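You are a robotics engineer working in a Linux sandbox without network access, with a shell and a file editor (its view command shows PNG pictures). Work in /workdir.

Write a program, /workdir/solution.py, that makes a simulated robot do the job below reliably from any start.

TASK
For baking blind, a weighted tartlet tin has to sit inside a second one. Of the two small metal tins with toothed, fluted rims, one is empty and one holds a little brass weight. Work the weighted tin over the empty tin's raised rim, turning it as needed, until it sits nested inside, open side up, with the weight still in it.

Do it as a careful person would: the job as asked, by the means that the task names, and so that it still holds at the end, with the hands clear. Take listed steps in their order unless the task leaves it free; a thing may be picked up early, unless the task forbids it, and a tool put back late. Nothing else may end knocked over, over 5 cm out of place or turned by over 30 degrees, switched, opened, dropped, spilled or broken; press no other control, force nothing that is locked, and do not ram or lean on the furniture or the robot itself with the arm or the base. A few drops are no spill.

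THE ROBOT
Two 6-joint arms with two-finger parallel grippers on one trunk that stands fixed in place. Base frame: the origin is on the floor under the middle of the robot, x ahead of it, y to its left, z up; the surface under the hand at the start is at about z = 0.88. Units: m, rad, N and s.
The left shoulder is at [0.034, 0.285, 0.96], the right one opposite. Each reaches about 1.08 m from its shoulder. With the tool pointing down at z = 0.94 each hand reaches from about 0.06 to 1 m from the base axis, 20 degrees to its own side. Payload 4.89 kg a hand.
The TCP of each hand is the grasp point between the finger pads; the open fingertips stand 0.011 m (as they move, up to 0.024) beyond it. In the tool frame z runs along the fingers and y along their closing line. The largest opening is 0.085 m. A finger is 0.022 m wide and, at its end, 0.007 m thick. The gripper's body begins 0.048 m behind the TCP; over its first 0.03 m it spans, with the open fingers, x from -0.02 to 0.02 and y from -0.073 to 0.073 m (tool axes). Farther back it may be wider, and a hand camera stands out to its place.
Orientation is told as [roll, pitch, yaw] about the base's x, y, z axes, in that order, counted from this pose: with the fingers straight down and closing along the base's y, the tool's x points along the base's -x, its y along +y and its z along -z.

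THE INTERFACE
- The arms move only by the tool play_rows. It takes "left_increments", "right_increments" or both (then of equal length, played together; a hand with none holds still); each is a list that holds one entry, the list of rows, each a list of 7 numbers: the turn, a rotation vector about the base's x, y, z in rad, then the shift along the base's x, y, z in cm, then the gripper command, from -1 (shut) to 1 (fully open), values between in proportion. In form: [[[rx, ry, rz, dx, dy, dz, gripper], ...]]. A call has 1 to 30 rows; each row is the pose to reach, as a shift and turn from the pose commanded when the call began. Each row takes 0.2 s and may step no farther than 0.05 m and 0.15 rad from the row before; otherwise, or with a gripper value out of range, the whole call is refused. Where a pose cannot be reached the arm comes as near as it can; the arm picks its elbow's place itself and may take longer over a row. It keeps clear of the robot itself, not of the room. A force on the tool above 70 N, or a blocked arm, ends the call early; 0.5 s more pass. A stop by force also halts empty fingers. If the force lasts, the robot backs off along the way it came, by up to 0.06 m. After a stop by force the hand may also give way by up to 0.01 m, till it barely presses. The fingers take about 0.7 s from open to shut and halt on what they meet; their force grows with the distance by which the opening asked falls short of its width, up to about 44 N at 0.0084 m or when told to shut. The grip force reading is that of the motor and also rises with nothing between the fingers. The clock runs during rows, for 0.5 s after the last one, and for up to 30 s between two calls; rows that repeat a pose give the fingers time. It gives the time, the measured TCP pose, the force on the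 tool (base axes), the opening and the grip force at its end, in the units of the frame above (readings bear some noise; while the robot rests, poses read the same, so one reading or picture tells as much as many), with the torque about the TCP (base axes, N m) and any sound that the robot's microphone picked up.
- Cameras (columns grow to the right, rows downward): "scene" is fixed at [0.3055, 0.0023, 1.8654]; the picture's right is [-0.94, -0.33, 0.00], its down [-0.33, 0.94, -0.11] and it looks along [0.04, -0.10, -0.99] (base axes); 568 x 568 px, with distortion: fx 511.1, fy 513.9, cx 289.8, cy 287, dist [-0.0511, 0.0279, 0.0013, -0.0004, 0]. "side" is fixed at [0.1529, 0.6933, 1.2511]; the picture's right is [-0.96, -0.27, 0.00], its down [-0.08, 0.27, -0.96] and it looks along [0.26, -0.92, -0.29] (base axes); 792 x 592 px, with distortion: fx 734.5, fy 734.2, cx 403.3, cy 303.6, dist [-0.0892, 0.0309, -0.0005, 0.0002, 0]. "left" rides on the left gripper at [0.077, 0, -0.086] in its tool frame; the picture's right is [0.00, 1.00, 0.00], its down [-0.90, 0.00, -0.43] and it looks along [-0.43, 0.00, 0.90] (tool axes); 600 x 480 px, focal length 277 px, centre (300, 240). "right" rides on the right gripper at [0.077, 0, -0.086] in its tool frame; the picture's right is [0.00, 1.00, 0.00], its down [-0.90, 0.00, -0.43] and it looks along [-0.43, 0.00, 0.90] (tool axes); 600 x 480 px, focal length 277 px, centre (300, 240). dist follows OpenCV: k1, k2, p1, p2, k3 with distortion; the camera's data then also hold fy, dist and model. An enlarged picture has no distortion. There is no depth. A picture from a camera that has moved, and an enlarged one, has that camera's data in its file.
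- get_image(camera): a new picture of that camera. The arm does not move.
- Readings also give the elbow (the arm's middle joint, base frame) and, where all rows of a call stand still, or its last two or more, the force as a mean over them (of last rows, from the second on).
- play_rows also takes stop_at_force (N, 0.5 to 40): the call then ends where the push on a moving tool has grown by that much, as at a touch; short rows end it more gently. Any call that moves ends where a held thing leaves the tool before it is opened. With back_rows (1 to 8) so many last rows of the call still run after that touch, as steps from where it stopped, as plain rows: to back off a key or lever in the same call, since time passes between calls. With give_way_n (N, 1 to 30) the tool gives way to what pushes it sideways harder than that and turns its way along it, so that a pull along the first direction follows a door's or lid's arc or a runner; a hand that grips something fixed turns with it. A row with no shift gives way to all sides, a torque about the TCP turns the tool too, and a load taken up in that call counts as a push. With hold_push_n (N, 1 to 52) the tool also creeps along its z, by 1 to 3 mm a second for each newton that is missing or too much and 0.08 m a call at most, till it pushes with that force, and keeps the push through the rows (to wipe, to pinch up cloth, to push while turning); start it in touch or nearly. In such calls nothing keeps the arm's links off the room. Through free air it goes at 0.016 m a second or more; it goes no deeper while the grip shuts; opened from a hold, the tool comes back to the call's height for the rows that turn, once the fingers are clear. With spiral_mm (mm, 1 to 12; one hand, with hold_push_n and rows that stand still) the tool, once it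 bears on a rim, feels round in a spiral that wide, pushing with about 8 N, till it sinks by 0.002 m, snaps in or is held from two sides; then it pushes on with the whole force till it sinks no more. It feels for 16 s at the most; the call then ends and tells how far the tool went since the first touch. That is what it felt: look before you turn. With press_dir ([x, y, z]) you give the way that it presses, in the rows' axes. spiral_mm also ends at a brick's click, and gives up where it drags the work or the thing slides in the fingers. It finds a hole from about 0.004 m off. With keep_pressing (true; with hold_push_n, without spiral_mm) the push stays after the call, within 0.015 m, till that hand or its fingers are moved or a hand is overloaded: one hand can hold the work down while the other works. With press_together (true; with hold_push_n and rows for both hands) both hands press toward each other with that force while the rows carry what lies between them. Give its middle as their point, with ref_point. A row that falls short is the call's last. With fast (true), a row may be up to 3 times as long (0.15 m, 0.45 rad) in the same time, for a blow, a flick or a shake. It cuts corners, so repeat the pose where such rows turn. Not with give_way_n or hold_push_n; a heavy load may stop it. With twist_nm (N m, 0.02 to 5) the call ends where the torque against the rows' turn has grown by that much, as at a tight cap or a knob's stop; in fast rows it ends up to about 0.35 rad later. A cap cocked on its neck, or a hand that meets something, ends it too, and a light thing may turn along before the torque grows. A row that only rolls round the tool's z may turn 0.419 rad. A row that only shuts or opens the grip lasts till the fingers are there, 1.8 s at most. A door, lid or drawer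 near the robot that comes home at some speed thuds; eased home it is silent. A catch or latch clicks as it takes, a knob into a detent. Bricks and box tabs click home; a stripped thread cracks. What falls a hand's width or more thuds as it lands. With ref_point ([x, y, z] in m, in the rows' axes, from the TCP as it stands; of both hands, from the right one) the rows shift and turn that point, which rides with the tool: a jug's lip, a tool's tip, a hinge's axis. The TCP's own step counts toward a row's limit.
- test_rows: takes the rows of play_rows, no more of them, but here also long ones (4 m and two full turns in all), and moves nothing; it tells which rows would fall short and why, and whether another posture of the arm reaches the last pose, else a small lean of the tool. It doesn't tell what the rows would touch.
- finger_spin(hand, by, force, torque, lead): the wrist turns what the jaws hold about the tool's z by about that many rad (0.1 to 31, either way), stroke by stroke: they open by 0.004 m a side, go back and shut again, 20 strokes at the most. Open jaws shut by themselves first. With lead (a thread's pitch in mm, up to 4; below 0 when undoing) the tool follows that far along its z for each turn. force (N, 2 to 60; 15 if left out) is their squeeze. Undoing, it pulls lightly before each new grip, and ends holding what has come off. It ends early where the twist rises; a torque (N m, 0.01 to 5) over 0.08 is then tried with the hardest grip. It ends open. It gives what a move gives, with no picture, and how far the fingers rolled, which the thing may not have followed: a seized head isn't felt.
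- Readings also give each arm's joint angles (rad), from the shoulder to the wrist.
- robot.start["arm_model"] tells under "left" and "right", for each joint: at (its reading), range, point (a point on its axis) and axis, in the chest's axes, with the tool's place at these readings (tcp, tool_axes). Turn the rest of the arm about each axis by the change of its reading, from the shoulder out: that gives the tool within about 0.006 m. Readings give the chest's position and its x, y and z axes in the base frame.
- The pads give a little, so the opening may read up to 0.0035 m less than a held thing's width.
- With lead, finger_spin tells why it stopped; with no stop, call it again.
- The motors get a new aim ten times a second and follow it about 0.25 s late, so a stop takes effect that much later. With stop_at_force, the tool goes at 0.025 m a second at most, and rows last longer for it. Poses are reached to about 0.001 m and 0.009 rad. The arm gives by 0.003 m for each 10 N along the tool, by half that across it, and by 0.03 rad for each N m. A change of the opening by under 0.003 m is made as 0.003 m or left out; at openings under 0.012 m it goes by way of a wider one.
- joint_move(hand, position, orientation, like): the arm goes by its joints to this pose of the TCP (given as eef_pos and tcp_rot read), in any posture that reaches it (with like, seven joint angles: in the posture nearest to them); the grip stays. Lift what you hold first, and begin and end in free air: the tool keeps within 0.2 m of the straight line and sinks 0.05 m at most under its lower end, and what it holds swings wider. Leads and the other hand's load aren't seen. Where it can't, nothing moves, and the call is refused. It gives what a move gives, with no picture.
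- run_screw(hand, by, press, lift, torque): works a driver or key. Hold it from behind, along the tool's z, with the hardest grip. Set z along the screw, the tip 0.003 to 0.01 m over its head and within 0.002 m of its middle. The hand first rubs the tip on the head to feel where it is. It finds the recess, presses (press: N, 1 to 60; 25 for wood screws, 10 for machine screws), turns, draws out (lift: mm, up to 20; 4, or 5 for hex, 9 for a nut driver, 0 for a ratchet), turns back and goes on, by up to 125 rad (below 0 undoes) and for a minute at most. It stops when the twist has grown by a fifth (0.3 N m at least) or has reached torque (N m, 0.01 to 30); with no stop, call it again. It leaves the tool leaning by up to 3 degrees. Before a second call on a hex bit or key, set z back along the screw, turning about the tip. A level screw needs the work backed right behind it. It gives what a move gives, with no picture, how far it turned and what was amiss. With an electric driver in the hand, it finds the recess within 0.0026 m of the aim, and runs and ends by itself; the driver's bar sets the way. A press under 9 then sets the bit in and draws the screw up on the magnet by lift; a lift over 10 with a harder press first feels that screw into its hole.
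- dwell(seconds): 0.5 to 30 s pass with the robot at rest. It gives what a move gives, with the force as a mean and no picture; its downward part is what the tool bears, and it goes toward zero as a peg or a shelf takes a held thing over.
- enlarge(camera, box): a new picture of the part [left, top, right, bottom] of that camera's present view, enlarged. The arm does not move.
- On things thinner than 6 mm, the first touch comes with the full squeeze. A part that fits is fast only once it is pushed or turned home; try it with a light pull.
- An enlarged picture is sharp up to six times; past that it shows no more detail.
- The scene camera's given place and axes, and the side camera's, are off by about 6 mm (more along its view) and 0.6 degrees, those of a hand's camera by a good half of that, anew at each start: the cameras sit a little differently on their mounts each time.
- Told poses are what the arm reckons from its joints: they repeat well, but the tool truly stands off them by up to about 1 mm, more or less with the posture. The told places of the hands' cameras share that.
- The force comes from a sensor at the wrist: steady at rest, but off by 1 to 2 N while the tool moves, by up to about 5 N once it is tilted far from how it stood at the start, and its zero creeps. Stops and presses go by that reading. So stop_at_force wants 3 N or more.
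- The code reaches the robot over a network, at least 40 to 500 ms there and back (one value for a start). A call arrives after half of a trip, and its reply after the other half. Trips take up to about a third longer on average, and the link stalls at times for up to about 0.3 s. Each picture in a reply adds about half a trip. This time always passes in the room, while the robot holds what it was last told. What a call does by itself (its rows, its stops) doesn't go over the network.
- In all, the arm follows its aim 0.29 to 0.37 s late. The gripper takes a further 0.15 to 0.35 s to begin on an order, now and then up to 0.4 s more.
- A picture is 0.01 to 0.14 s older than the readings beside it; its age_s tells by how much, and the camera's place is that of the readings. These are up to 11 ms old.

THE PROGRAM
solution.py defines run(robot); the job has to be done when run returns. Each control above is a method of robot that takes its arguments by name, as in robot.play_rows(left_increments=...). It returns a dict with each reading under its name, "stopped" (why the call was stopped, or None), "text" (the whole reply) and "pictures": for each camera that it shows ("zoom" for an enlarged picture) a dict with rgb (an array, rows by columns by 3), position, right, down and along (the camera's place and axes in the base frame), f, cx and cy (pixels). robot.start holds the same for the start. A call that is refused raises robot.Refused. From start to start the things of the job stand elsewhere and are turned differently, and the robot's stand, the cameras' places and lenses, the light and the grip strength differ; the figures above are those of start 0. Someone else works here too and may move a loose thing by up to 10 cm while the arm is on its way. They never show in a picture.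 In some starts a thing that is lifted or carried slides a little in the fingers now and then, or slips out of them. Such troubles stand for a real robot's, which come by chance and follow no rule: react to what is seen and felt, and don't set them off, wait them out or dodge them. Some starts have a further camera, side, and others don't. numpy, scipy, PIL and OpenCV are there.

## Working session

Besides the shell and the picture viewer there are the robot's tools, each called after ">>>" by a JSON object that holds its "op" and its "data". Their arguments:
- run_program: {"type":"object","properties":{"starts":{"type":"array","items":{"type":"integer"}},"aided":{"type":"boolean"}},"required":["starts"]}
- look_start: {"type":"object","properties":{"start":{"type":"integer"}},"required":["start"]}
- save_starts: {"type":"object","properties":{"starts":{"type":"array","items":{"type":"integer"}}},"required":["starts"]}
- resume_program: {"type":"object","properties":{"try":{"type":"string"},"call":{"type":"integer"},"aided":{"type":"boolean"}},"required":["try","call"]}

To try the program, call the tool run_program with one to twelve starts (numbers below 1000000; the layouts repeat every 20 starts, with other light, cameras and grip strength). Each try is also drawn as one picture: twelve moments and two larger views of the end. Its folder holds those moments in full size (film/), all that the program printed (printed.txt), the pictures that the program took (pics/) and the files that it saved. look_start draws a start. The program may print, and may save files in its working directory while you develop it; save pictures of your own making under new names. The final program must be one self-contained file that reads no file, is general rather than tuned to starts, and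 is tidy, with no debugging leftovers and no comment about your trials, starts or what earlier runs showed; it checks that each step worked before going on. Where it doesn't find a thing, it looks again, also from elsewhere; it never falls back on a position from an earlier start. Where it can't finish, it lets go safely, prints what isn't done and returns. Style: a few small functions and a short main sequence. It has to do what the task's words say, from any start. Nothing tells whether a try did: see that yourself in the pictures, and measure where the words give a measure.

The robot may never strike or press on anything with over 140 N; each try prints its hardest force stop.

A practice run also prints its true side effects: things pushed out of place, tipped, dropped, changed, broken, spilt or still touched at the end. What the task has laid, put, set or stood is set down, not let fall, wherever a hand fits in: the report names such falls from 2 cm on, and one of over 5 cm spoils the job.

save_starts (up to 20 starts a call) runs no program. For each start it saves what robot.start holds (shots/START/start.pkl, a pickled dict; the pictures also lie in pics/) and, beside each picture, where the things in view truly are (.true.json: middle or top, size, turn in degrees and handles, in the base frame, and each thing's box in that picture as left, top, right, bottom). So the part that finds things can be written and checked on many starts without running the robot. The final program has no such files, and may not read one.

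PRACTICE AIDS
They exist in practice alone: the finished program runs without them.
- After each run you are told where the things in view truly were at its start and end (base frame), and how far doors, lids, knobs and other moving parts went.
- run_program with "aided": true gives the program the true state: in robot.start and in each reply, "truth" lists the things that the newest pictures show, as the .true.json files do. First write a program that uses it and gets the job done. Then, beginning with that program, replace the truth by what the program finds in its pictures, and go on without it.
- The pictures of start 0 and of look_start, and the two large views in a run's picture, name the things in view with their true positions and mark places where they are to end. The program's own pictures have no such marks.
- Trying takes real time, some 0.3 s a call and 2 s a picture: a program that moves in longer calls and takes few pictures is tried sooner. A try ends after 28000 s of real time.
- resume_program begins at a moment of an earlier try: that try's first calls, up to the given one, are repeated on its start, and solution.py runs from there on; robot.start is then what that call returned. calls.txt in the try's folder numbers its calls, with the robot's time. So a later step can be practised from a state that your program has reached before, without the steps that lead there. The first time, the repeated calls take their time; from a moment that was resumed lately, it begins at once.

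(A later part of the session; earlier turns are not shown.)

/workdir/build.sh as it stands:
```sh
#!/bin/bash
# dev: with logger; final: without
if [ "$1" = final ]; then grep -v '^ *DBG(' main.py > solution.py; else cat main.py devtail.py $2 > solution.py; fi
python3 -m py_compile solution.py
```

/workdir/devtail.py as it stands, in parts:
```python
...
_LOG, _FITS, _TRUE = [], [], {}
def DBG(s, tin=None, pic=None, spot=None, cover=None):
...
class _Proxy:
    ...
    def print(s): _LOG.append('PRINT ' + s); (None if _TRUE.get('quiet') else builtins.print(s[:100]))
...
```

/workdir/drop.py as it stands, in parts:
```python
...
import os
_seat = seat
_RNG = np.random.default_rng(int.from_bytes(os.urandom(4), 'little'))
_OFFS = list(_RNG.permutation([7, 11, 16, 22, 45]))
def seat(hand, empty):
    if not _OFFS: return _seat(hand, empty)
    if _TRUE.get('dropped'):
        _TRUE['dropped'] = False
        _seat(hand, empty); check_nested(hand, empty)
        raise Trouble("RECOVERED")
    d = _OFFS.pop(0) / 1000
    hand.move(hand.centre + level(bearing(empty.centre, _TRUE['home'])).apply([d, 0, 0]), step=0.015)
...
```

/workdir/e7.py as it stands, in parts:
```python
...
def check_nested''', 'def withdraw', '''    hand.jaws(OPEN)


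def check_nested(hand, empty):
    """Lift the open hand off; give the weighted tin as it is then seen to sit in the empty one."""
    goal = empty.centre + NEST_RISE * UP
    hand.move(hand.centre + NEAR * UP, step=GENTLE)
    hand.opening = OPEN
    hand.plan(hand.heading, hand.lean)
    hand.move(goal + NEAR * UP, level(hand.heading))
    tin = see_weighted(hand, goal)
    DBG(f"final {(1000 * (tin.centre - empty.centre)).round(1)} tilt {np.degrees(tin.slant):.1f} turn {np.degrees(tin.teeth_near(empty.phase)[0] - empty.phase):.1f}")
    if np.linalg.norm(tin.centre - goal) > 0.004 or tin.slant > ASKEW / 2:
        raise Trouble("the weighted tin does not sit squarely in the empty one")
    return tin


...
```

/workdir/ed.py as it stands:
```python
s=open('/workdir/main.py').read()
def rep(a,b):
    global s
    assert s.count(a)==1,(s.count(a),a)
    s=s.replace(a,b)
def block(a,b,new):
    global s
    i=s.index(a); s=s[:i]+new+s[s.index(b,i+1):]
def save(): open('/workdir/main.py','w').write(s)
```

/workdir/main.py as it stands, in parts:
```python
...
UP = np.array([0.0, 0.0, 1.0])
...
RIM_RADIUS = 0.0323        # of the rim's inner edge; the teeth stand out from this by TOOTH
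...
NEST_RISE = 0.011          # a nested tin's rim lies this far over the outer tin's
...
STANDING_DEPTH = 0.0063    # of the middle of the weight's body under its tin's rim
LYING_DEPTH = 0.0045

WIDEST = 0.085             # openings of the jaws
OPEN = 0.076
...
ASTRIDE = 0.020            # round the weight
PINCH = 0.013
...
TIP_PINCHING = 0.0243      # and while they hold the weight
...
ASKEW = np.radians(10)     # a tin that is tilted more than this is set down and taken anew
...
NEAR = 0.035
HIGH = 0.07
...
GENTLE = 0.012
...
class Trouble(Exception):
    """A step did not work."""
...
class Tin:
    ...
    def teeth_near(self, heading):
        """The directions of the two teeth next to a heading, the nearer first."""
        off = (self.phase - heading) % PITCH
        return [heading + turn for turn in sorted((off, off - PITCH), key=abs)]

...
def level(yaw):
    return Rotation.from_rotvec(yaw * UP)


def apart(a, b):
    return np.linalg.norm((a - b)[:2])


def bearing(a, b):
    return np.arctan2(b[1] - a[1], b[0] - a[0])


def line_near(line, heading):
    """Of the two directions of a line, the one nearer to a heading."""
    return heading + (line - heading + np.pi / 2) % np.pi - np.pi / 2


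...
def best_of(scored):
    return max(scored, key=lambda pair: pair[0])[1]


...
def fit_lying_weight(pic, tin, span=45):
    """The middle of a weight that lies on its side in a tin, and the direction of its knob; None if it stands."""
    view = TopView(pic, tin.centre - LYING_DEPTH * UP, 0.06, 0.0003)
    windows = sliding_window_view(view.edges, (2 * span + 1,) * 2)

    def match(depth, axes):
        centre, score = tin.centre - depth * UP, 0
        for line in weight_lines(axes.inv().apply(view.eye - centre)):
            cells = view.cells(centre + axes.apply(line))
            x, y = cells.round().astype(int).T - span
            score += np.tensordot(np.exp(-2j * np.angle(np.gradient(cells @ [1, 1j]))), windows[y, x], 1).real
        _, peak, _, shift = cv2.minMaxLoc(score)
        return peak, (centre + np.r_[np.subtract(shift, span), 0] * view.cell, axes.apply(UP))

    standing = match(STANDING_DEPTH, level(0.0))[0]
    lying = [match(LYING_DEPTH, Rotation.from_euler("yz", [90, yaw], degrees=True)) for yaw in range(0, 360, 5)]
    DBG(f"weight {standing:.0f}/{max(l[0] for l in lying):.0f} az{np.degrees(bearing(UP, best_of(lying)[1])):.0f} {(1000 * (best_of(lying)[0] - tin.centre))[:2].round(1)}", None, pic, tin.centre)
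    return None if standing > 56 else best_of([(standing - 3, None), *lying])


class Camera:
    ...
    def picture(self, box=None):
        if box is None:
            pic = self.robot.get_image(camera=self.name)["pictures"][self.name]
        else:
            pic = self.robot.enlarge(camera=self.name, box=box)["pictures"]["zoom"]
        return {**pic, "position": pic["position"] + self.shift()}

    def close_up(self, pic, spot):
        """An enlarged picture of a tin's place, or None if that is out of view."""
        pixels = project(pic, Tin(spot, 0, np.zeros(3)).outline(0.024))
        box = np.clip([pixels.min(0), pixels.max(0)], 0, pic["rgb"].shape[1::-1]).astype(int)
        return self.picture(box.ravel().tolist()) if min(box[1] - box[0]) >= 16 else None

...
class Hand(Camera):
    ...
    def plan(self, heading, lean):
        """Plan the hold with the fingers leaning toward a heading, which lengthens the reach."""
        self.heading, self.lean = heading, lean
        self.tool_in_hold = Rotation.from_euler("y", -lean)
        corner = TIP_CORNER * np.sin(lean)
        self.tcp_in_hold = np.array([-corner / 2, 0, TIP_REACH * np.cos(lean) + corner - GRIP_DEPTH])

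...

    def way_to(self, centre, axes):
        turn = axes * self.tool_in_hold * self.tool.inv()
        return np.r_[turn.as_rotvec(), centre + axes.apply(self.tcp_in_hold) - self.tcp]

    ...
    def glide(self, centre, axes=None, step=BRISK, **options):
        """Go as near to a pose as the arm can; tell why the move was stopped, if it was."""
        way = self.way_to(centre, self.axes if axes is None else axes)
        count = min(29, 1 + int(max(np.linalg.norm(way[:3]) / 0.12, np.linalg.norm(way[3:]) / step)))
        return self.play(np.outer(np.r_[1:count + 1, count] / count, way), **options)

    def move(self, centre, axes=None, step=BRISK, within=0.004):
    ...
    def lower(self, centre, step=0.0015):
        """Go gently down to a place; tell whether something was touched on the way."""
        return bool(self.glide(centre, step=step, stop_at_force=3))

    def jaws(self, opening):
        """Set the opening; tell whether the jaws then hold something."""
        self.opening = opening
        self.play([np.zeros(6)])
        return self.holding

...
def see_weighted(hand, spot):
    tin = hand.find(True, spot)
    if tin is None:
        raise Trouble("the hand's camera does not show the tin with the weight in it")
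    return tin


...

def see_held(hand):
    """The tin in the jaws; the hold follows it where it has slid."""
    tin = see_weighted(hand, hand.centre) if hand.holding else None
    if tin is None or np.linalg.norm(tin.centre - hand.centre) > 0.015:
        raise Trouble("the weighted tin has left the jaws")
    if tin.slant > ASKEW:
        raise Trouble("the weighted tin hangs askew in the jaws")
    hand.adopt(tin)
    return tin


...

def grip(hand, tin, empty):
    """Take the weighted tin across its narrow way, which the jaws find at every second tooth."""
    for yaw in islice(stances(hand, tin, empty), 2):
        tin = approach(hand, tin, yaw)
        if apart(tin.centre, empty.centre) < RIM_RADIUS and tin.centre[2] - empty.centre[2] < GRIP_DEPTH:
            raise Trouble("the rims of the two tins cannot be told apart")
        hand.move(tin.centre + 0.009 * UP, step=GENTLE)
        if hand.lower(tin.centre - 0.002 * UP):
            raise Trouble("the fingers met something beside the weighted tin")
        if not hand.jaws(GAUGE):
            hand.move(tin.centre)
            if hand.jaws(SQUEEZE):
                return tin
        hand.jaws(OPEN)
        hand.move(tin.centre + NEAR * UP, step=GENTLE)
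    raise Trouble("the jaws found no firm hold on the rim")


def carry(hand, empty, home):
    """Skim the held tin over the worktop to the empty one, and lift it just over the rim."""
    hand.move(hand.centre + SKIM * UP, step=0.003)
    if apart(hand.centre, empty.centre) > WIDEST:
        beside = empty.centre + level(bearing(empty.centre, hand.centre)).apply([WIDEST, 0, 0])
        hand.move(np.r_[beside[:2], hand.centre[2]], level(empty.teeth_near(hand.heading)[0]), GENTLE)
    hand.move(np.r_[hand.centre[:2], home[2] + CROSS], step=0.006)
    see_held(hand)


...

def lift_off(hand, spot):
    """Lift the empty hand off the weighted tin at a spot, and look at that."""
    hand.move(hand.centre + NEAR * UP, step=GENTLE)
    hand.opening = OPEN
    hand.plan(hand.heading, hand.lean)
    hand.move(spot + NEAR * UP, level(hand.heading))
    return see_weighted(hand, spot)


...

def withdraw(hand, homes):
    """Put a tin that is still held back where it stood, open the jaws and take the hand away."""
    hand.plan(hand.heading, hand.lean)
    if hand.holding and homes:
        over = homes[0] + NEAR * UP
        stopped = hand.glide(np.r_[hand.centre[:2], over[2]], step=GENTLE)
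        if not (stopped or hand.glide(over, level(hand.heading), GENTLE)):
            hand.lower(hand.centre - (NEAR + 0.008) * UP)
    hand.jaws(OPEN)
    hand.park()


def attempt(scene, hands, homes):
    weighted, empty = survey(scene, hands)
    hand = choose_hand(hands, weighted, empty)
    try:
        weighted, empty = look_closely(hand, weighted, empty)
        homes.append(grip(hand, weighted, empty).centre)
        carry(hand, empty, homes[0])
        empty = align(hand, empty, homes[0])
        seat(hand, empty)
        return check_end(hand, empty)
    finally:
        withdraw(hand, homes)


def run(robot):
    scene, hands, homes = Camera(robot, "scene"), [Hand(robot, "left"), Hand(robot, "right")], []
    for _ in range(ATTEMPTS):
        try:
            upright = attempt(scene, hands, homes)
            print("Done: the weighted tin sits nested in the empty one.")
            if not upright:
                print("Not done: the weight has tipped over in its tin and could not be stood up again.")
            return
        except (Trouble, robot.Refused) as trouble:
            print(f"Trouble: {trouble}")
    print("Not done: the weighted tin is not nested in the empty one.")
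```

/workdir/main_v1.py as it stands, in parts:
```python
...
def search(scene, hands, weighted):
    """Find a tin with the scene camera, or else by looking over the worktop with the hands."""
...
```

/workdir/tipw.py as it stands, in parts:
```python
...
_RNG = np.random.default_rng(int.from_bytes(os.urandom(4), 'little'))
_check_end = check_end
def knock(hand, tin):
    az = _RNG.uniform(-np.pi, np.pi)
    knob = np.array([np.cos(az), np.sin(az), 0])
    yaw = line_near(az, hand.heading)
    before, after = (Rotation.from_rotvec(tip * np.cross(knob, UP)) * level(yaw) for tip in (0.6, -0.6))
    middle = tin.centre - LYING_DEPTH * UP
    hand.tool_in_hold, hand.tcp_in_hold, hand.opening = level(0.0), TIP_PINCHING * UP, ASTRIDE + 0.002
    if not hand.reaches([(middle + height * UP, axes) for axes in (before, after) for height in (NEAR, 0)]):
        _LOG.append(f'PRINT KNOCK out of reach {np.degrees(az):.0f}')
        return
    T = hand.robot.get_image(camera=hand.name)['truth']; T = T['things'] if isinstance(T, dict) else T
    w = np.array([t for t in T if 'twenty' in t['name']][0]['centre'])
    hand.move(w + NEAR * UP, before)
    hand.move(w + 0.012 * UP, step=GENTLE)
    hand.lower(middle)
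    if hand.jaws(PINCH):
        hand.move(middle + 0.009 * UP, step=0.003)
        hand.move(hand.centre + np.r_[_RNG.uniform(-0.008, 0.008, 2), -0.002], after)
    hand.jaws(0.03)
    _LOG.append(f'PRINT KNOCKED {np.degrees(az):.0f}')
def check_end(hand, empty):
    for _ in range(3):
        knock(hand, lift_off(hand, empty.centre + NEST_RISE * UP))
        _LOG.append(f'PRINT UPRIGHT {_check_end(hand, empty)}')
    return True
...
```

```bash
cd /workdir && cat > e9.py <<'EOF'
from ed import *
block('def lift_off', 'def withdraw', '''def check_nested(hand, empty):
    """Lift the open hand off and check the nest; tell whether the weight still stands in it."""
    goal = empty.centre + NEST_RISE * UP
    hand.move(hand.centre + NEAR * UP, step=GENTLE)
    tin = see_weighted(hand, goal)
    lying = see_lying_weight(hand, tin)
    DBG(f"final {(1000 * (tin.centre - empty.centre)).round(1)} tilt {np.degrees(tin.slant):.1f} turn {np.degrees(tin.teeth_near(empty.phase)[0] - empty.phase):.1f}")
    if np.linalg.norm(tin.centre - goal) > 0.004 or tin.slant > (ASKEW if lying else ASKEW / 2):
        raise Trouble("the weighted tin does not sit squarely in the empty one")
    return not lying


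''')
rep('''def see_held(hand):''','''def see_lying_weight(hand, tin):
    return fit_lying_weight(hand.close_up(hand.picture(), tin.centre), tin)


def see_held(hand):''')
rep('''def grip(hand, tin, empty):''','''def roll_weight(hand, centre, shift):
    """Roll a lying weight by a shift, under the shut fingertips."""
    hand.use_tips(0.0)
    hand.move(centre - 0.4 * shift + 0.016 * UP, level(line_near(bearing(UP, shift), hand.heading)), GENTLE)
    if hand.lower(hand.centre - 0.013 * UP):
        hand.glide(hand.centre + 2 * shift, step=0.002, hold_push_n=3)


def tip_weight_up(hand, centre, knob, middle):
    """Pinch a lying weight with the hand tipped one way; tip it the other way and set the weight down."""
    yaw = line_near(bearing(UP, knob), hand.heading)
    before, after = (Rotation.from_rotvec(tip * np.cross(knob, UP)) * level(yaw) for tip in (-0.55, 0.55))
    hand.use_tips(ASTRIDE)
    hand.move(centre - 0.007 * knob + 0.018 * UP, before, GENTLE, within=0.001)
    hand.lower(hand.centre - 0.016 * UP)
    if hand.jaws(PINCH):
        hand.glide(middle + 0.008 * UP, step=0.003)
        hand.glide(hand.centre, after)
        hand.lower(middle)
    hand.jaws(ASTRIDE)


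def stand_weight(hand, tin):
    """Stand the weight up again where it has tipped over in a tin on the worktop; give that tin."""
    for _ in range(6):
        lying = see_lying_weight(hand, tin)
        if not lying:
            break
        (centre, knob), middle = lying, tin.centre - LYING_DEPTH * UP
        sideways = np.cross(knob, np.cross(middle - centre, knob))
        if np.linalg.norm(sideways) > 0.004:
            roll_weight(hand, centre, sideways)
        else:
            tip_weight_up(hand, centre + sideways / 3, knob, middle)
        hand.move(hand.centre + NEAR * UP, step=0.003)
        hand.plan(hand.heading, hand.lean)
        hand.jaws(OPEN)
        hand.move(tin.centre + HIGH * UP, level(hand.heading))
        tin = see_weighted(hand, tin.centre)
    return tin


def grip(hand, tin, empty):''')
rep('''    def way_to(self''','''    def use_tips(self, opening):
        """Take the hold to be between the ends of the fingers, at a small opening."""
        self.tool_in_hold, self.tcp_in_hold, self.opening = level(0.0), TIP_PINCHING * UP, opening

    def way_to(self''')
rep('''        homes.append(grip(hand, weighted, empty).centre)
''','''        free = apart(weighted.centre, empty.centre) > 1.7 * RIM_RADIUS and weighted.slant < ASKEW / 2
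        tipped = homes and not hand.lean and see_lying_weight(hand, weighted)
        if tipped and free:
            weighted = stand_weight(hand, weighted)
        homes.append(grip(hand, weighted, empty).centre)
        if tipped and not free:
            raise Trouble("the weight has tipped over, so its tin goes back on the worktop")
''')
rep('return check_end(hand, empty)','return check_nested(hand, empty)')
save()
EOF
python3 e9.py
python3 - <<'EOF'
s=open('/workdir/tipw.py').read()
s=s.replace("_check_end = check_end\n","")
s=s[:s.index('def check_end')]+'''def grip(hand, tin, empty):
    for _ in range(3):
        knock(hand, tin)
        hand.move(hand.centre + NEAR * UP, step=GENTLE)
        hand.plan(hand.heading, hand.lean); hand.opening = OPEN
        hand.move(tin.centre + HIGH * UP, level(hand.heading))
        tin = stand_weight(hand, see_weighted(hand, tin.centre))
        _LOG.append(f'PRINT UPRIGHT {not see_lying_weight(hand, tin)}')
    raise Trouble("end of test")
ATTEMPTS = 1
'''
s=s.replace('-0.008, 0.008','-0.005, 0.005')
open('/workdir/tipw.py','w').write(s)
EOF
./build.sh dev tipw.py
```

```text
(no output)
```

>>> {"op": "run_program", "data": {"starts": [2,5], "aided": true}}

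```text
start 2: the program ran to its end; ended at 250 s after 156 calls; force stops 0; side effects: none; picture: runs/023_start2/film.png
truly, at the start (base frame, m): fluted tartlet tin middle [0.4, 0.1, 0.889], turned 120.0 degrees; fluted tartlet tin middle [0.418, -0.127, 0.889], turned -65.0 degrees; pudding basin middle [0.63, -0.19, 0.908], turned 90.0 degrees; apple middle [0.633, 0.094, 0.909], turned 91.0 degrees; lettuce leaf middle [0.638, 0.289, 0.912], turned 145.0 degrees; dial middle [0.62, -0.45, 0.928], turned to 0.0 degrees (shut 0.0, open 355.0); onion middle [0.636, -0.034, 0.91], turned 90.0 degrees; twenty gram weight middle [0.4, 0.1, 0.893], turned 90.0 degrees; lettuce leaf middle [0.658, 0.299, 0.905], turned 120.0 degrees; salad bowl middle [0.66, 0.3, 0.91], turned 90.0 degrees; kitchen timer middle [0.62, -0.45, 0.897], turned -90.0 degrees; lettuce leaf middle [0.66, 0.3, 0.893], turned 90.0 degrees; five hundred gram weight middle [0.8, -0.22, 0.906], turned -90.0 degrees; two hundred gram weight middle [0.8, -0.158, 0.899], turned -90.0 degrees; rice jug middle [0.758, -0.43, 0.925], turned -180.0 degrees; hundred gram weight middle [0.8, -0.096, 0.895], turned -90.0 degrees
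truly, at the end (base frame, m): fluted tartlet tin middle [0.398, 0.099, 0.889], turned 127.0 degrees; fluted tartlet tin middle [0.418, -0.127, 0.889], turned -65.0 degrees; dial middle [0.62, -0.45, 0.928], turned to 0.0 degrees (shut 0.0, open 355.0); sponge middle [0.565, 0.47, 0.895]; kitchen timer middle [0.62, -0.45, 0.897], turned -90.0 degrees; churn crank middle [0.699, 0.571, 0.99], turned to -0.1 degrees (shut 0.0, open 360.0); lettuce leaf middle [0.638, 0.289, 0.912], turned 145.0 degrees; lettuce leaf middle [0.658, 0.299, 0.905], turned 120.0 degrees; salad bowl middle [0.66, 0.3, 0.91], turned 90.0 degrees; lettuce leaf middle [0.66, 0.3, 0.893], turned 90.0 degrees; butter churn middle [0.701, 0.58, 0.98], turned -90.0 degrees; pudding basin middle [0.63, -0.19, 0.908], turned 90.0 degrees; nutcracker lever middle [0.67, -0.75, 1.122], turned to -95.0 degrees (shut -95.0, open 3.0); rice jug middle [0.758, -0.43, 0.925], turned -180.0 degrees; twenty gram weight middle [0.398, 0.101, 0.893], turned 70.0 degrees; coffee mill crank middle [0.67, 0.79, 1.113], turned to -0.0 degrees (shut 0.0, open 360.0)
truly, parts that move: dial turns from 0 (shut) to 355 (open) degrees: 0 at the start, 0 to 0 on the way, 0 at the end; salad spinner crank turns from 0 (shut) to 360 (open) degrees: 0 at the start, 0 to 0 on the way, 0 at the end; churn crank turns from 0 (shut) to 360 (open) degrees: -0.1 at the start, -0.1 to -0.1 on the way, -0.1 at the end; coffee mill crank turns from 0 (shut) to 360 (open) degrees: -0 at the start, -0 to -0 on the way, -0 at the end; nutcracker lever turns from -95 (shut) to 3 (open) degrees: -95 at the start, -95 to -95 on the way, -95 at the end
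Trouble: end of test
Not done: the weighted tin is not nested in the empty one.

start 5: the program ran to its end; ended at 78 s after 41 calls; force stops 0; side effects: none; picture: runs/023_start5/film.png
truly, at the start (base frame, m): fluted tartlet tin middle [0.4, 0.1, 0.889], turned 120.0 degrees; fluted tartlet tin middle [0.397, -0.142, 0.889], turned -175.0 degrees; dial middle [0.62, -0.45, 0.928], turned to 0.0 degrees (shut 0.0, open 355.0); pudding basin middle [0.63, -0.19, 0.908], turned 90.0 degrees; kitchen timer middle [0.62, -0.45, 0.897], turned -90.0 degrees; rice jug middle [0.758, -0.43, 0.925], turned -180.0 degrees; twenty gram weight middle [0.4, 0.1, 0.893], turned 90.0 degrees; five hundred gram weight middle [0.8, -0.22, 0.906], turned -90.0 degrees; apple middle [0.633, 0.094, 0.909], turned 91.0 degrees; two hundred gram weight middle [0.8, -0.158, 0.899], turned -90.0 degrees; onion middle [0.636, -0.034, 0.91], turned 90.0 degrees; lettuce leaf middle [0.638, 0.29, 0.912], turned 145.0 degrees; hundred gram weight middle [0.8, -0.096, 0.895], turned -90.0 degrees; lettuce leaf middle [0.658, 0.3, 0.905], turned 120.0 degrees; salad bowl middle [0.66, 0.3, 0.91], turned 90.0 degrees; lettuce leaf middle [0.66, 0.3, 0.893], turned 90.0 degrees
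truly, at the end (base frame, m): fluted tartlet tin middle [0.398, 0.106, 0.889], turned 120.0 degrees; fluted tartlet tin middle [0.397, -0.142, 0.889], turned -175.0 degrees; dial middle [0.62, -0.45, 0.928], turned to 0.0 degrees (shut 0.0, open 355.0); sponge middle [0.565, 0.47, 0.895]; kitchen timer middle [0.62, -0.45, 0.897], turned -90.0 degrees; churn crank middle [0.699, 0.571, 0.99], turned to -0.1 degrees (shut 0.0, open 360.0); lettuce leaf middle [0.638, 0.29, 0.912], turned 145.0 degrees; lettuce leaf middle [0.658, 0.3, 0.905], turned 120.0 degrees; salad bowl middle [0.66, 0.3, 0.91], turned 90.0 degrees; lettuce leaf middle [0.66, 0.3, 0.893], turned 90.0 degrees; butter churn middle [0.7, 0.58, 0.98], turned -90.0 degrees; pudding basin middle [0.63, -0.19, 0.908], turned 90.0 degrees; nutcracker lever middle [0.67, -0.75, 1.122], turned to -95.0 degrees (shut -95.0, open 3.0); rice jug middle [0.758, -0.43, 0.925], turned -180.0 degrees; twenty gram weight middle [0.406, 0.103, 0.893], turned 101.0 degrees
truly, parts that move: dial turns from 0 (shut) to 355 (open) degrees: 0 at the start, 0 to 0 on the way, 0 at the end; nutcracker lever turns from -95 (shut) to 3 (open) degrees: -95 at the start, -95 to -95 on the way, -95 at the end; churn crank turns from 0 (shut) to 360 (open) degrees: -0.1 at the start, -0.1 to -0.1 on the way, -0.1 at the end
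Trouble: stopped in row 10 (right hand): the held thing left the tool; the commanded pose is now the
Not done: the weighted tin is not nested in the empty one.
```

```bash
cd /workdir && cat > wl.py <<'EOF'
import sys,re
for r in sys.argv[1:]:
    print('==',r); T=''
    for l in open(f'runs/{r}/log.txt'):
        if 'TRUE' in l: T=l.split('TRUE')[1].strip()
        elif l.strip().startswith('weight'): print(' '.join(l.split()), T)
        elif 'PRINT' in l: print(l[6:90].strip())
        elif re.search(r' hold ',l): print('  hold')
        elif re.search(r'g0\.01[2-7]\d*/',l) and last_open: print('  pinch', re.search(r'g0\.\S+',l).group(0))
        if re.search(r' g0\.',l): last_open = not re.search(r'g0\.01[2-7]\d*/',l)
EOF
python3 wl.py 023_start2 023_start5
```

```text
== 023_start2
  pinch g0.0152/21.0
KNOCKED 143
weight 36/54 az145 [-3.9 0. ] (400,100,889 y120 t0) (418,-127,889 y-65 t0) (394,101,892 y54 t90)
  pinch g0.0156/18.7
weight 73/40 az-90 [-11.4 -0.6] (400,99,889 y120 t0) (418,-127,889 y-65 t0) (400,100,893 y80 t0)
weight 74/40 az-90 [-11.1 -0.9] (400,99,889 y120 t0) (418,-127,889 y-65 t0) (400,100,893 y80 t0)
UPRIGHT True
  pinch g0.0156/19.2
KNOCKED 69
weight 43/55 az75 [10.5 -1.5] (400,99,889 y120 t0) (418,-127,889 y-65 t0) (411,101,892 y162 t90)
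  hold
weight 42/59 az70 [-1.8 2.4] (400,99,889 y120 t0) (418,-127,889 y-65 t0) (400,104,892 y-18 t90)
  pinch g0.0156/18.9
weight 73/40 az-90 [-11.7 -0.9] (400,99,889 y120 t0) (418,-127,889 y-65 t0) (401,99,893 y60 t0)
weight 74/40 az90 [-11.4 0.6] (400,99,889 y120 t0) (418,-127,889 y-65 t0) (401,99,893 y60 t0)
UPRIGHT True
  pinch g0.0156/19.5
KNOCKED 77
weight 35/57 az80 [6.6 3.3] (397,102,889 y123 t0) (418,-127,889 y-65 t0) (403,108,892 y169 t90)
  hold
weight 41/58 az75 [-3.6 5.4] (397,102,889 y123 t0) (418,-127,889 y-65 t0) (394,110,892 y-11 t90)
  hold
weight 39/60 az80 [-1.8 4.8] (397,101,889 y123 t0) (418,-127,889 y-65 t0) (395,109,892 y-11 t90)
  pinch g0.0156/18.7
weight 75/40 az170 [-0.9 1.8] (398,99,889 y127 t0) (418,-127,889 y-65 t0) (398,101,893 y70 t0)
weight 75/42 az170 [-0.9 1.5] (398,99,889 y127 t0) (418,-127,889 y-65 t0) (398,101,893 y70 t0)
UPRIGHT True
Trouble: end of test
Not done: the weighted tin is not nested in the empty one.
== 023_start5
  pinch g0.0152/16.6
Trouble: stopped in row 10 (right hand): the held thing left the tool; the commanded
Not done: the weighted tin is not nested in the empty one.
```

```bash
cd /workdir && sed -i 's/        hand.move(middle + 0.009/        hand.glide(middle + 0.009/; s/        hand.move(hand.centre + np.r_\[_RNG/        hand.glide(hand.centre + np.r_[_RNG/; s/for _ in range(3):/for _ in range(5):/' tipw.py && ./build.sh dev tipw.py
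```

```text
(no output)
```

>>> {"op": "run_program", "data": {"starts": [4,5,7,12,14], "aided": true}}

```text
start 4: the program ran to its end; ended at 296 s after 160 calls; force stops 0; side effects: none; picture: runs/024_start4/film.png
truly, at the start (base frame, m): fluted tartlet tin middle [0.35, 0.1, 0.889], turned 120.0 degrees; fluted tartlet tin middle [0.344, -0.19, 0.889], turned 123.0 degrees; dial middle [0.57, -0.45, 0.928], turned to 0.0 degrees (shut 0.0, open 355.0); apple middle [0.583, 0.094, 0.909], turned 91.0 degrees; twenty gram weight middle [0.35, 0.1, 0.893], turned 90.0 degrees; kitchen timer middle [0.57, -0.45, 0.897], turned -90.0 degrees; pudding basin middle [0.58, -0.19, 0.908], turned 90.0 degrees; onion middle [0.586, -0.034, 0.91], turned 90.0 degrees; lettuce leaf middle [0.588, 0.29, 0.912], turned 145.0 degrees; rice jug middle [0.708, -0.43, 0.925], turned -180.0 degrees; lettuce leaf middle [0.608, 0.3, 0.905], turned 120.0 degrees; salad bowl middle [0.61, 0.3, 0.91], turned 90.0 degrees; lettuce leaf middle [0.61, 0.3, 0.893], turned 90.0 degrees; five hundred gram weight middle [0.75, -0.22, 0.906], turned -90.0 degrees; two hundred gram weight middle [0.75, -0.158, 0.899], turned -90.0 degrees; fifty gram weight middle [0.75, -0.034, 0.892], turned -90.0 degrees
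truly, at the end (base frame, m): fluted tartlet tin middle [0.361, 0.095, 0.889], turned 115.0 degrees; fluted tartlet tin middle [0.344, -0.19, 0.889], turned 123.0 degrees; dial middle [0.57, -0.45, 0.928], turned to 0.0 degrees (shut 0.0, open 355.0); sponge middle [0.515, 0.47, 0.895]; kitchen timer middle [0.57, -0.45, 0.897], turned -90.0 degrees; churn crank middle [0.649, 0.571, 0.99], turned to -0.1 degrees (shut 0.0, open 360.0); lettuce leaf middle [0.588, 0.29, 0.912], turned 145.0 degrees; lettuce leaf middle [0.608, 0.3, 0.905], turned 120.0 degrees; salad bowl middle [0.61, 0.3, 0.91], turned 90.0 degrees; lettuce leaf middle [0.61, 0.3, 0.893], turned 90.0 degrees; butter churn middle [0.65, 0.58, 0.98], turned -90.0 degrees; rice jug middle [0.708, -0.43, 0.925], turned -180.0 degrees; nutcracker lever middle [0.62, -0.75, 1.122], turned to -95.0 degrees (shut -95.0, open 3.0); pudding basin middle [0.58, -0.19, 0.908], turned 90.0 degrees; coffee mill crank middle [0.62, 0.79, 1.113], turned to -0.0 degrees (shut 0.0, open 360.0); apple middle [0.583, 0.094, 0.909], turned 91.0 degrees
truly, parts that move: dial turns from 0 (shut) to 355 (open) degrees: 0 at the start, 0 to 0 on the way, 0 at the end; churn crank turns from 0 (shut) to 360 (open) degrees: -0.1 at the start, -0.1 to -0.1 on the way, -0.1 at the end; coffee mill crank turns from 0 (shut) to 360 (open) degrees: -0 at the start, -0 to -0 on the way, -0 at the end; nutcracker lever turns from -95 (shut) to 3 (open) degrees: -95 at the start, -95 to -95 on the way, -95 at the end
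Trouble: end of test
Not done: the weighted tin is not nested in the empty one.

start 5: the program ran to its end; ended at 328 s after 173 calls; force stops 0; side effects: none; picture: runs/024_start5/film.png
truly, at the start (base frame, m): fluted tartlet tin middle [0.4, 0.1, 0.889], turned 120.0 degrees; fluted tartlet tin middle [0.397, -0.142, 0.889], turned -175.0 degrees; dial middle [0.62, -0.45, 0.928], turned to 0.0 degrees (shut 0.0, open 355.0); pudding basin middle [0.63, -0.19, 0.908], turned 90.0 degrees; kitchen timer middle [0.62, -0.45, 0.897], turned -90.0 degrees; rice jug middle [0.758, -0.43, 0.925], turned -180.0 degrees; twenty gram weight middle [0.4, 0.1, 0.893], turned 90.0 degrees; five hundred gram weight middle [0.8, -0.22, 0.906], turned -90.0 degrees; apple middle [0.633, 0.094, 0.909], turned 91.0 degrees; two hundred gram weight middle [0.8, -0.158, 0.899], turned -90.0 degrees; onion middle [0.636, -0.034, 0.91], turned 90.0 degrees; lettuce leaf middle [0.638, 0.29, 0.912], turned 145.0 degrees; hundred gram weight middle [0.8, -0.096, 0.895], turned -90.0 degrees; lettuce leaf middle [0.658, 0.3, 0.905], turned 120.0 degrees; salad bowl middle [0.66, 0.3, 0.91], turned 90.0 degrees; lettuce leaf middle [0.66, 0.3, 0.893], turned 90.0 degrees
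truly, at the end (base frame, m): fluted tartlet tin middle [0.396, 0.101, 0.889], turned 125.0 degrees; fluted tartlet tin middle [0.397, -0.142, 0.889], turned -175.0 degrees; dial middle [0.62, -0.45, 0.928], turned to 0.0 degrees (shut 0.0, open 355.0); sponge middle [0.565, 0.47, 0.895]; kitchen timer middle [0.62, -0.45, 0.897], turned -90.0 degrees; churn crank middle [0.699, 0.571, 0.99], turned to -0.1 degrees (shut 0.0, open 360.0); lettuce leaf middle [0.638, 0.29, 0.912], turned 145.0 degrees; lettuce leaf middle [0.658, 0.3, 0.905], turned 120.0 degrees; salad bowl middle [0.66, 0.3, 0.91], turned 90.0 degrees; lettuce leaf middle [0.66, 0.3, 0.893], turned 90.0 degrees; butter churn middle [0.7, 0.58, 0.98], turned -90.0 degrees; pudding basin middle [0.63, -0.19, 0.908], turned 90.0 degrees; nutcracker lever middle [0.67, -0.75, 1.122], turned to -95.0 degrees (shut -95.0, open 3.0); rice jug middle [0.758, -0.43, 0.925], turned -180.0 degrees; twenty gram weight middle [0.397, 0.102, 0.893], turned 78.0 degrees
truly, parts that move: dial turns from 0 (shut) to 355 (open) degrees: 0 at the start, 0 to 0 on the way, 0 at the end; nutcracker lever turns from -95 (shut) to 3 (open) degrees: -95 at the start, -95 to -95 on the way, -95 at the end; churn crank turns from 0 (shut) to 360 (open) degrees: -0.1 at the start, -0.1 to -0.1 on the way, -0.1 at the end
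Trouble: end of test
Not done: the weighted tin is not nested in the empty one.

start 7: the program ran to its end; ended at 328 s after 187 calls; force stops 0; side effects: none; picture: runs/024_start7/film.png
truly, at the start (base frame, m): fluted tartlet tin middle [0.35, 0.1, 0.889], turned 120.0 degrees; fluted tartlet tin middle [0.347, -0.123, 0.889], turned -140.0 degrees; pudding basin middle [0.58, -0.19, 0.908], turned 90.0 degrees; apple middle [0.583, 0.094, 0.909], turned 91.0 degrees; dial middle [0.57, -0.45, 0.928], turned to 0.0 degrees (shut 0.0, open 355.0); five hundred gram weight middle [0.75, -0.22, 0.906], turned -90.0 degrees; lettuce leaf middle [0.588, 0.289, 0.912], turned 145.0 degrees; two hundred gram weight middle [0.75, -0.158, 0.899], turned -90.0 degrees; kitchen timer middle [0.57, -0.45, 0.897], turned -90.0 degrees; onion middle [0.586, -0.034, 0.91], turned 90.0 degrees; rice jug middle [0.708, -0.43, 0.925], turned -180.0 degrees; lettuce leaf middle [0.608, 0.299, 0.905], turned 120.0 degrees; salad bowl middle [0.61, 0.3, 0.91], turned 90.0 degrees; lettuce leaf middle [0.61, 0.3, 0.893], turned 90.0 degrees; hundred gram weight middle [0.75, -0.096, 0.895], turned -90.0 degrees; twenty gram weight middle [0.35, 0.1, 0.893], turned 90.0 degrees
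truly, at the end (base frame, m): fluted tartlet tin middle [0.351, 0.102, 0.889], turned 124.0 degrees; fluted tartlet tin middle [0.347, -0.123, 0.889], turned -140.0 degrees; dial middle [0.57, -0.45, 0.928], turned to 0.0 degrees (shut 0.0, open 355.0); sponge middle [0.515, 0.47, 0.895]; kitchen timer middle [0.57, -0.45, 0.897], turned -90.0 degrees; churn crank middle [0.649, 0.571, 0.99], turned to -0.1 degrees (shut 0.0, open 360.0); lettuce leaf middle [0.588, 0.289, 0.912], turned 145.0 degrees; lettuce leaf middle [0.608, 0.299, 0.905], turned 120.0 degrees; salad bowl middle [0.61, 0.3, 0.91], turned 90.0 degrees; lettuce leaf middle [0.61, 0.3, 0.893], turned 90.0 degrees; butter churn middle [0.651, 0.58, 0.98], turned -90.0 degrees; rice jug middle [0.708, -0.43, 0.925], turned -180.0 degrees; nutcracker lever middle [0.62, -0.75, 1.122], turned to -95.0 degrees (shut -95.0, open 3.0); pudding basin middle [0.58, -0.19, 0.908], turned 90.0 degrees; twenty gram weight middle [0.35, 0.1, 0.893], turned 73.0 degrees; apple middle [0.583, 0.094, 0.909], turned 91.0 degrees
truly, parts that move: dial turns from 0 (shut) to 355 (open) degrees: 0 at the start, 0 to 0 on the way, 0 at the end; salad spinner crank turns from 0 (shut) to 360 (open) degrees: 0 at the start, 0 to 0 on the way, 0 at the end; churn crank turns from 0 (shut) to 360 (open) degrees: -0.1 at the start, -0.1 to -0.1 on the way, -0.1 at the end; nutcracker lever turns from -95 (shut) to 3 (open) degrees: -95 at the start, -95 to -95 on the way, -95 at the end
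Trouble: end of test
Not done: the weighted tin is not nested in the empty one.

start 12: the program ran to its end; ended at 346 s after 185 calls; force stops 0; side effects: none; picture: runs/024_start12/film.png
truly, at the start (base frame, m): fluted tartlet tin middle [0.4, 0.15, 0.889], turned 120.0 degrees; fluted tartlet tin middle [0.318, -0.142, 0.889], turned 39.0 degrees; pudding basin middle [0.63, -0.14, 0.908], turned 90.0 degrees; dial middle [0.62, -0.4, 0.928], turned to 0.0 degrees (shut 0.0, open 355.0); twenty gram weight middle [0.4, 0.15, 0.893], turned 90.0 degrees; kitchen timer middle [0.62, -0.4, 0.897], turned -90.0 degrees; apple middle [0.633, 0.144, 0.909], turned 91.0 degrees; onion middle [0.636, 0.016, 0.91], turned 90.0 degrees; rice jug middle [0.758, -0.38, 0.925], turned -180.0 degrees; five hundred gram weight middle [0.8, -0.17, 0.906], turned -90.0 degrees; lettuce leaf middle [0.638, 0.339, 0.912], turned 145.0 degrees; two hundred gram weight middle [0.8, -0.108, 0.899], turned -90.0 degrees; lettuce leaf middle [0.658, 0.349, 0.905], turned 120.0 degrees; salad bowl middle [0.66, 0.35, 0.91], turned 90.0 degrees; hundred gram weight middle [0.8, -0.046, 0.895], turned -90.0 degrees; lettuce leaf middle [0.66, 0.35, 0.893], turned 90.0 degrees
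truly, at the end (base frame, m): fluted tartlet tin middle [0.396, 0.151, 0.889], turned 118.0 degrees; fluted tartlet tin middle [0.318, -0.142, 0.889], turned 39.0 degrees; dial middle [0.62, -0.4, 0.928], turned to 0.0 degrees (shut 0.0, open 355.0); sponge middle [0.565, 0.52, 0.895]; kitchen timer middle [0.62, -0.4, 0.897], turned -90.0 degrees; lettuce leaf middle [0.638, 0.339, 0.912], turned 145.0 degrees; lettuce leaf middle [0.658, 0.349, 0.905], turned 120.0 degrees; salad bowl middle [0.66, 0.35, 0.91], turned 90.0 degrees; lettuce leaf middle [0.66, 0.35, 0.893], turned 90.0 degrees; nutcracker lever middle [0.67, -0.7, 1.122], turned to -95.0 degrees (shut -95.0, open 3.0); churn crank middle [0.699, 0.621, 0.99], turned to -0.1 degrees (shut 0.0, open 360.0); twenty gram weight middle [0.409, 0.151, 0.893], turned 112.0 degrees; rice jug middle [0.758, -0.38, 0.925], turned -180.0 degrees; butter churn middle [0.701, 0.63, 0.98], turned -90.0 degrees; apple middle [0.633, 0.144, 0.909], turned 91.0 degrees; pudding basin middle [0.63, -0.14, 0.908], turned 90.0 degrees
truly, parts that move: dial turns from 0 (shut) to 355 (open) degrees: 0 at the start, 0 to 0 on the way, 0 at the end; churn crank turns from 0 (shut) to 360 (open) degrees: -0.1 at the start, -0.1 to -0.1 on the way, -0.1 at the end; nutcracker lever turns from -95 (shut) to 3 (open) degrees: -95 at the start, -95 to -95 on the way, -95 at the end
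Trouble: end of test
Not done: the weighted tin is not nested in the empty one.

start 14: the program ran to its end; ended at 393 s after 201 calls; force stops 0; side effects: none; picture: runs/024_start14/film.png
truly, at the start (base frame, m): fluted tartlet tin middle [0.4, 0.15, 0.889], turned 120.0 degrees; fluted tartlet tin middle [0.472, -0.161, 0.889], turned 110.0 degrees; lettuce leaf middle [0.638, 0.339, 0.912], turned 145.0 degrees; lettuce leaf middle [0.658, 0.349, 0.905], turned 120.0 degrees; salad bowl middle [0.66, 0.35, 0.91], turned 90.0 degrees; lettuce leaf middle [0.66, 0.35, 0.893], turned 90.0 degrees; apple middle [0.633, 0.144, 0.909], turned 91.0 degrees; pudding basin middle [0.63, -0.14, 0.908], turned 90.0 degrees; sponge middle [0.565, 0.52, 0.895]; twenty gram weight middle [0.4, 0.15, 0.893], turned 90.0 degrees; dial middle [0.62, -0.4, 0.928], turned to 0.0 degrees (shut 0.0, open 355.0); onion middle [0.636, 0.016, 0.91], turned 90.0 degrees; kitchen timer middle [0.62, -0.4, 0.897], turned -90.0 degrees; five hundred gram weight middle [0.8, -0.17, 0.906], turned -90.0 degrees; churn crank middle [0.699, 0.621, 0.99], turned to -0.1 degrees (shut 0.0, open 360.0); two hundred gram weight middle [0.8, -0.108, 0.899], turned -90.0 degrees
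truly, at the end (base frame, m): fluted tartlet tin middle [0.404, 0.151, 0.889], turned 121.0 degrees; fluted tartlet tin middle [0.472, -0.161, 0.889], turned 110.0 degrees; dial middle [0.62, -0.4, 0.928], turned to 0.0 degrees (shut 0.0, open 355.0); sponge middle [0.565, 0.52, 0.895]; kitchen timer middle [0.62, -0.4, 0.897], turned -90.0 degrees; lettuce leaf middle [0.638, 0.339, 0.912], turned 145.0 degrees; lettuce leaf middle [0.658, 0.349, 0.905], turned 120.0 degrees; salad bowl middle [0.66, 0.35, 0.91], turned 90.0 degrees; lettuce leaf middle [0.66, 0.35, 0.893], turned 90.0 degrees; nutcracker lever middle [0.67, -0.7, 1.122], turned to -95.0 degrees (shut -95.0, open 3.0); churn crank middle [0.699, 0.621, 0.99], turned to -0.1 degrees (shut 0.0, open 360.0); twenty gram weight middle [0.405, 0.154, 0.893], turned 26.0 degrees; rice jug middle [0.758, -0.38, 0.925], turned -180.0 degrees; butter churn middle [0.701, 0.63, 0.98], turned -90.0 degrees; apple middle [0.633, 0.144, 0.909], turned 91.0 degrees; pudding basin middle [0.63, -0.14, 0.908], turned 90.0 degrees
truly, parts that move: dial turns from 0 (shut) to 355 (open) degrees: 0 at the start, 0 to 0 on the way, 0 at the end; churn crank turns from 0 (shut) to 360 (open) degrees: -0.1 at the start, -0.1 to -0.1 on the way, -0.1 at the end; nutcracker lever turns from -95 (shut) to 3 (open) degrees: -95 at the start, -95 to -95 on the way, -95 at the end
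Trouble: end of test
Not done: the weighted tin is not nested in the empty one.
```

```bash
cd /workdir && cat > wl.py <<'EOF'
import sys,re
for r in sys.argv[1:]:
    print('\n==',r); T=''; last_open=True
    for l in open(f'runs/{r}/log.txt'):
        if 'TRUE' in l: T=l.split('TRUE')[1].strip()
        elif l.strip().startswith('weight'):
            w=l.split(); up=int(w[1].split('/')[0])
            print('|',w[1] if up>56 else ' '.join(w[1:]), 't'+max(re.findall(r't(\d+)\)',T),key=int), end=' ')
        elif 'PRINT' in l: print(l[6:90].strip(), end=' ' if 'KNOCK' in l else '\n')
        elif re.search(r' hold ',l): print('roll',end=' ')
        elif re.search(r'g0\.01[2-7]\d*/',l) and last_open: print('pinch', re.search(r'g0\.0(\d+)',l).group(1),end=' ')
        if 'left the tool' in l: print('SLIP',end=' ')
        if re.search(r' g0\.\d+/',l): last_open = not re.search(r'g0\.01[2-7]\d*/',l)
EOF
python3 wl.py 024_start{4,5,7,12,14}
```

```text
== 024_start4
pinch 152 KNOCKED 40 | 42/63 az40 [ 7.5 -3. ] t90 roll | 39/63 az40 [3.6 2.4] t90 pinch 155 | 39/58 az40 [3.9 1.8] t90 pinch 155 | 71/42 t0 | 71/41 t0 UPRIGHT True
pinch 155 KNOCKED 72 | 72/42 t0 | 75/41 t0 UPRIGHT True
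pinch 152 KNOCKED -143 | 73/43 t0 | 73/42 t0 UPRIGHT True
pinch 152 KNOCKED -127 | 68/43 t0 | 71/42 t0 UPRIGHT True
pinch 155 KNOCKED 168 | 50/65 az175 [-5.7 -3.3] t90 pinch 155 | 74/39 t0 | 73/41 t0 UPRIGHT True
Trouble: end of test
Not done: the weighted tin is not nested in the empty one.

== 024_start5
pinch 152 KNOCKED 14 | 43/66 az15 [3.9 2.7] t90 pinch 156 | 70/38 t0 | 69/38 t0 UPRIGHT True
pinch 152 KNOCKED 93 | 38/68 az95 [0. 5.7] t90 pinch 152 | 69/39 t0 | 70/39 t0 UPRIGHT True
pinch 156 KNOCKED 6 | 57/70 t90 | 54/70 az5 [0.6 0.6] t90 UPRIGHT False
pinch 137 KNOCKED 148 | 46/67 az-15 [-3.6 0.3] t90 pinch 156 | 75/41 t0 | 73/40 t0 UPRIGHT True
pinch 156 KNOCKED -110 | 38/55 az-110 [-3.3 0.3] t90 pinch 156 | 75/40 t0 | 78/38 t0 UPRIGHT True
Trouble: end of test
Not done: the weighted tin is not nested in the empty one.

== 024_start7
pinch 155 KNOCKED 80 | 46/54 az70 [4.5 2.4] t90 pinch 151 | 73/40 t0 | 71/39 t0 UPRIGHT True
pinch 155 KNOCKED 75 | 51/58 az70 [-0.3 7.2] t90 pinch 155 | 73/38 t0 | 74/38 t0 UPRIGHT True
pinch 155 KNOCKED -104 | 36/62 az-100 [-2.7 -3. ] t90 pinch 151 | 70/45 t0 | 71/43 t0 UPRIGHT True
pinch 155 KNOCKED -177 | 52/60 az-165 [-8.1 -1.5] t90 pinch 155 | 75/40 t0 | 74/39 t0 UPRIGHT True
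pinch 151 KNOCKED 130 | 37/52 az125 [-3. 5.1] t90 pinch 155 | 69/39 t0 | 70/38 t0 UPRIGHT True
Trouble: end of test
Not done: the weighted tin is not nested in the empty one.

== 024_start12
pinch 157 KNOCKED -6 | 50/64 az-10 [5.7 0.6] t90 pinch 157 | 68/43 t0 | 68/44 t0 UPRIGHT True
pinch 152 KNOCKED -6 | 55/66 az-5 [2.7 0. ] t90 pinch 157 | 73/38 t0 | 73/39 t0 UPRIGHT True
pinch 152 KNOCKED -69 | 44/51 az-70 [-2.4 -8.7] t90 roll | 41/57 az-75 [ 5.4 -5.7] t90 pinch 157 | 71/41 t0 | 72/42 t0 UPRIGHT True
pinch 157 KNOCKED -93 | 35/59 az-80 [-2.1 -2.4] t90 pinch 157 | 76/43 t0 | 76/44 t0 UPRIGHT True
pinch 157 KNOCKED -169 | 73/46 t0 | 73/47 t0 UPRIGHT True
Trouble: end of test
Not done: the weighted tin is not nested in the empty one.

== 024_start14
pinch 157 KNOCKED 51 | 37/58 az75 [0.6 4.2] t90 pinch 157 | 69/42 t0 | 70/42 t0 UPRIGHT True
pinch 14 KNOCKED -155 | 68/42 t0 | 69/43 t0 UPRIGHT True
pinch 151 KNOCKED 20 | 46/55 az40 [ 6.6 -6.9] t90 roll | 38/57 az45 [-0.9 1.2] t90 pinch 151 | 70/38 t0 | 69/38 t0 UPRIGHT True
pinch 157 KNOCKED 118 | 34/50 az120 [-9. 3.3] t90 roll | 39/53 az115 [-2.4 6.3] t90 pinch 157 | 74/40 t0 | 75/40 t0 UPRIGHT True
pinch 157 KNOCKED 21 | 50/65 az10 [ -0.3 -10.8] t90 roll | 52/60 az5 [-1.5 -1.8] t90 pinch 157 | 73/41 t0 | 74/41 t0 UPRIGHT True
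Trouble: end of test
Not done: the weighted tin is not nested in the empty one.
```

```bash
cd /workdir && cat > e10.py <<'EOF'
from ed import *
rep("    return None if standing > 56 else best_of([(standing - 3, None), *lying])","    return best_of([(2 * standing - CLEAR_WEIGHT, None), *lying])")
rep("LYING_DEPTH = 0.0045\n","LYING_DEPTH = 0.0045\nCLEAR_WEIGHT = 55          # edge points that a standing weight shows at the least\n")
block("        free = apart", "        carry(hand", '''        if mend and not hand.lean and see_lying_weight(hand, weighted):
            weighted = stand_weight(hand, weighted, empty)
        homes.append(grip(hand, weighted, empty).centre)
''')
rep('''def stand_weight(hand, tin):
    """Stand the weight up again where it has tipped over in a tin on the worktop; give that tin."""
''','''def stand_weight(hand, tin, empty):
    """Stand a weight that has tipped over up again, for which its tin must be on the worktop; give that tin."""
    if apart(tin.centre, empty.centre) < 2 * RIM_RADIUS or tin.slant > ASKEW:
        grip(hand, tin, empty)
        raise Trouble("the weight has tipped over, so its tin goes back to where it stood")
''')
rep('''def attempt(scene, hands, homes):
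''','''def attempt(scene, hands, homes, mend):
    """Nest the tins from wherever they are; tell whether the weight then stands upright."""
''')
rep('''    for _ in range(ATTEMPTS):
        try:
            upright = attempt(scene, hands, homes)
''','''    for attempts_left in reversed(range(ATTEMPTS)):
        try:
            upright = attempt(scene, hands, homes, mend=bool(homes) and attempts_left > 1)
''')
save()
EOF
python3 e10.py
python3 - <<'EOF'
s=open('/workdir/tipw.py').read()
s=s[:s.index('def grip')].replace('-0.005, 0.005','-0.008, 0.008')+'''_seat = seat
def seat(hand, empty):
    _seat(hand, empty)
    if _TRUE.get('knocked'): return
    _TRUE['knocked'] = True
    hand.move(hand.centre + NEAR * UP, step=GENTLE)
    knock(hand, see_weighted(hand, empty.centre + NEST_RISE * UP))
    hand.move(hand.centre + NEAR * UP, step=GENTLE)
    raise Trouble("knocked")
'''
open('/workdir/tipn.py','w').write(s)
EOF
./build.sh dev tipn.py
```

```text
(no output)
```

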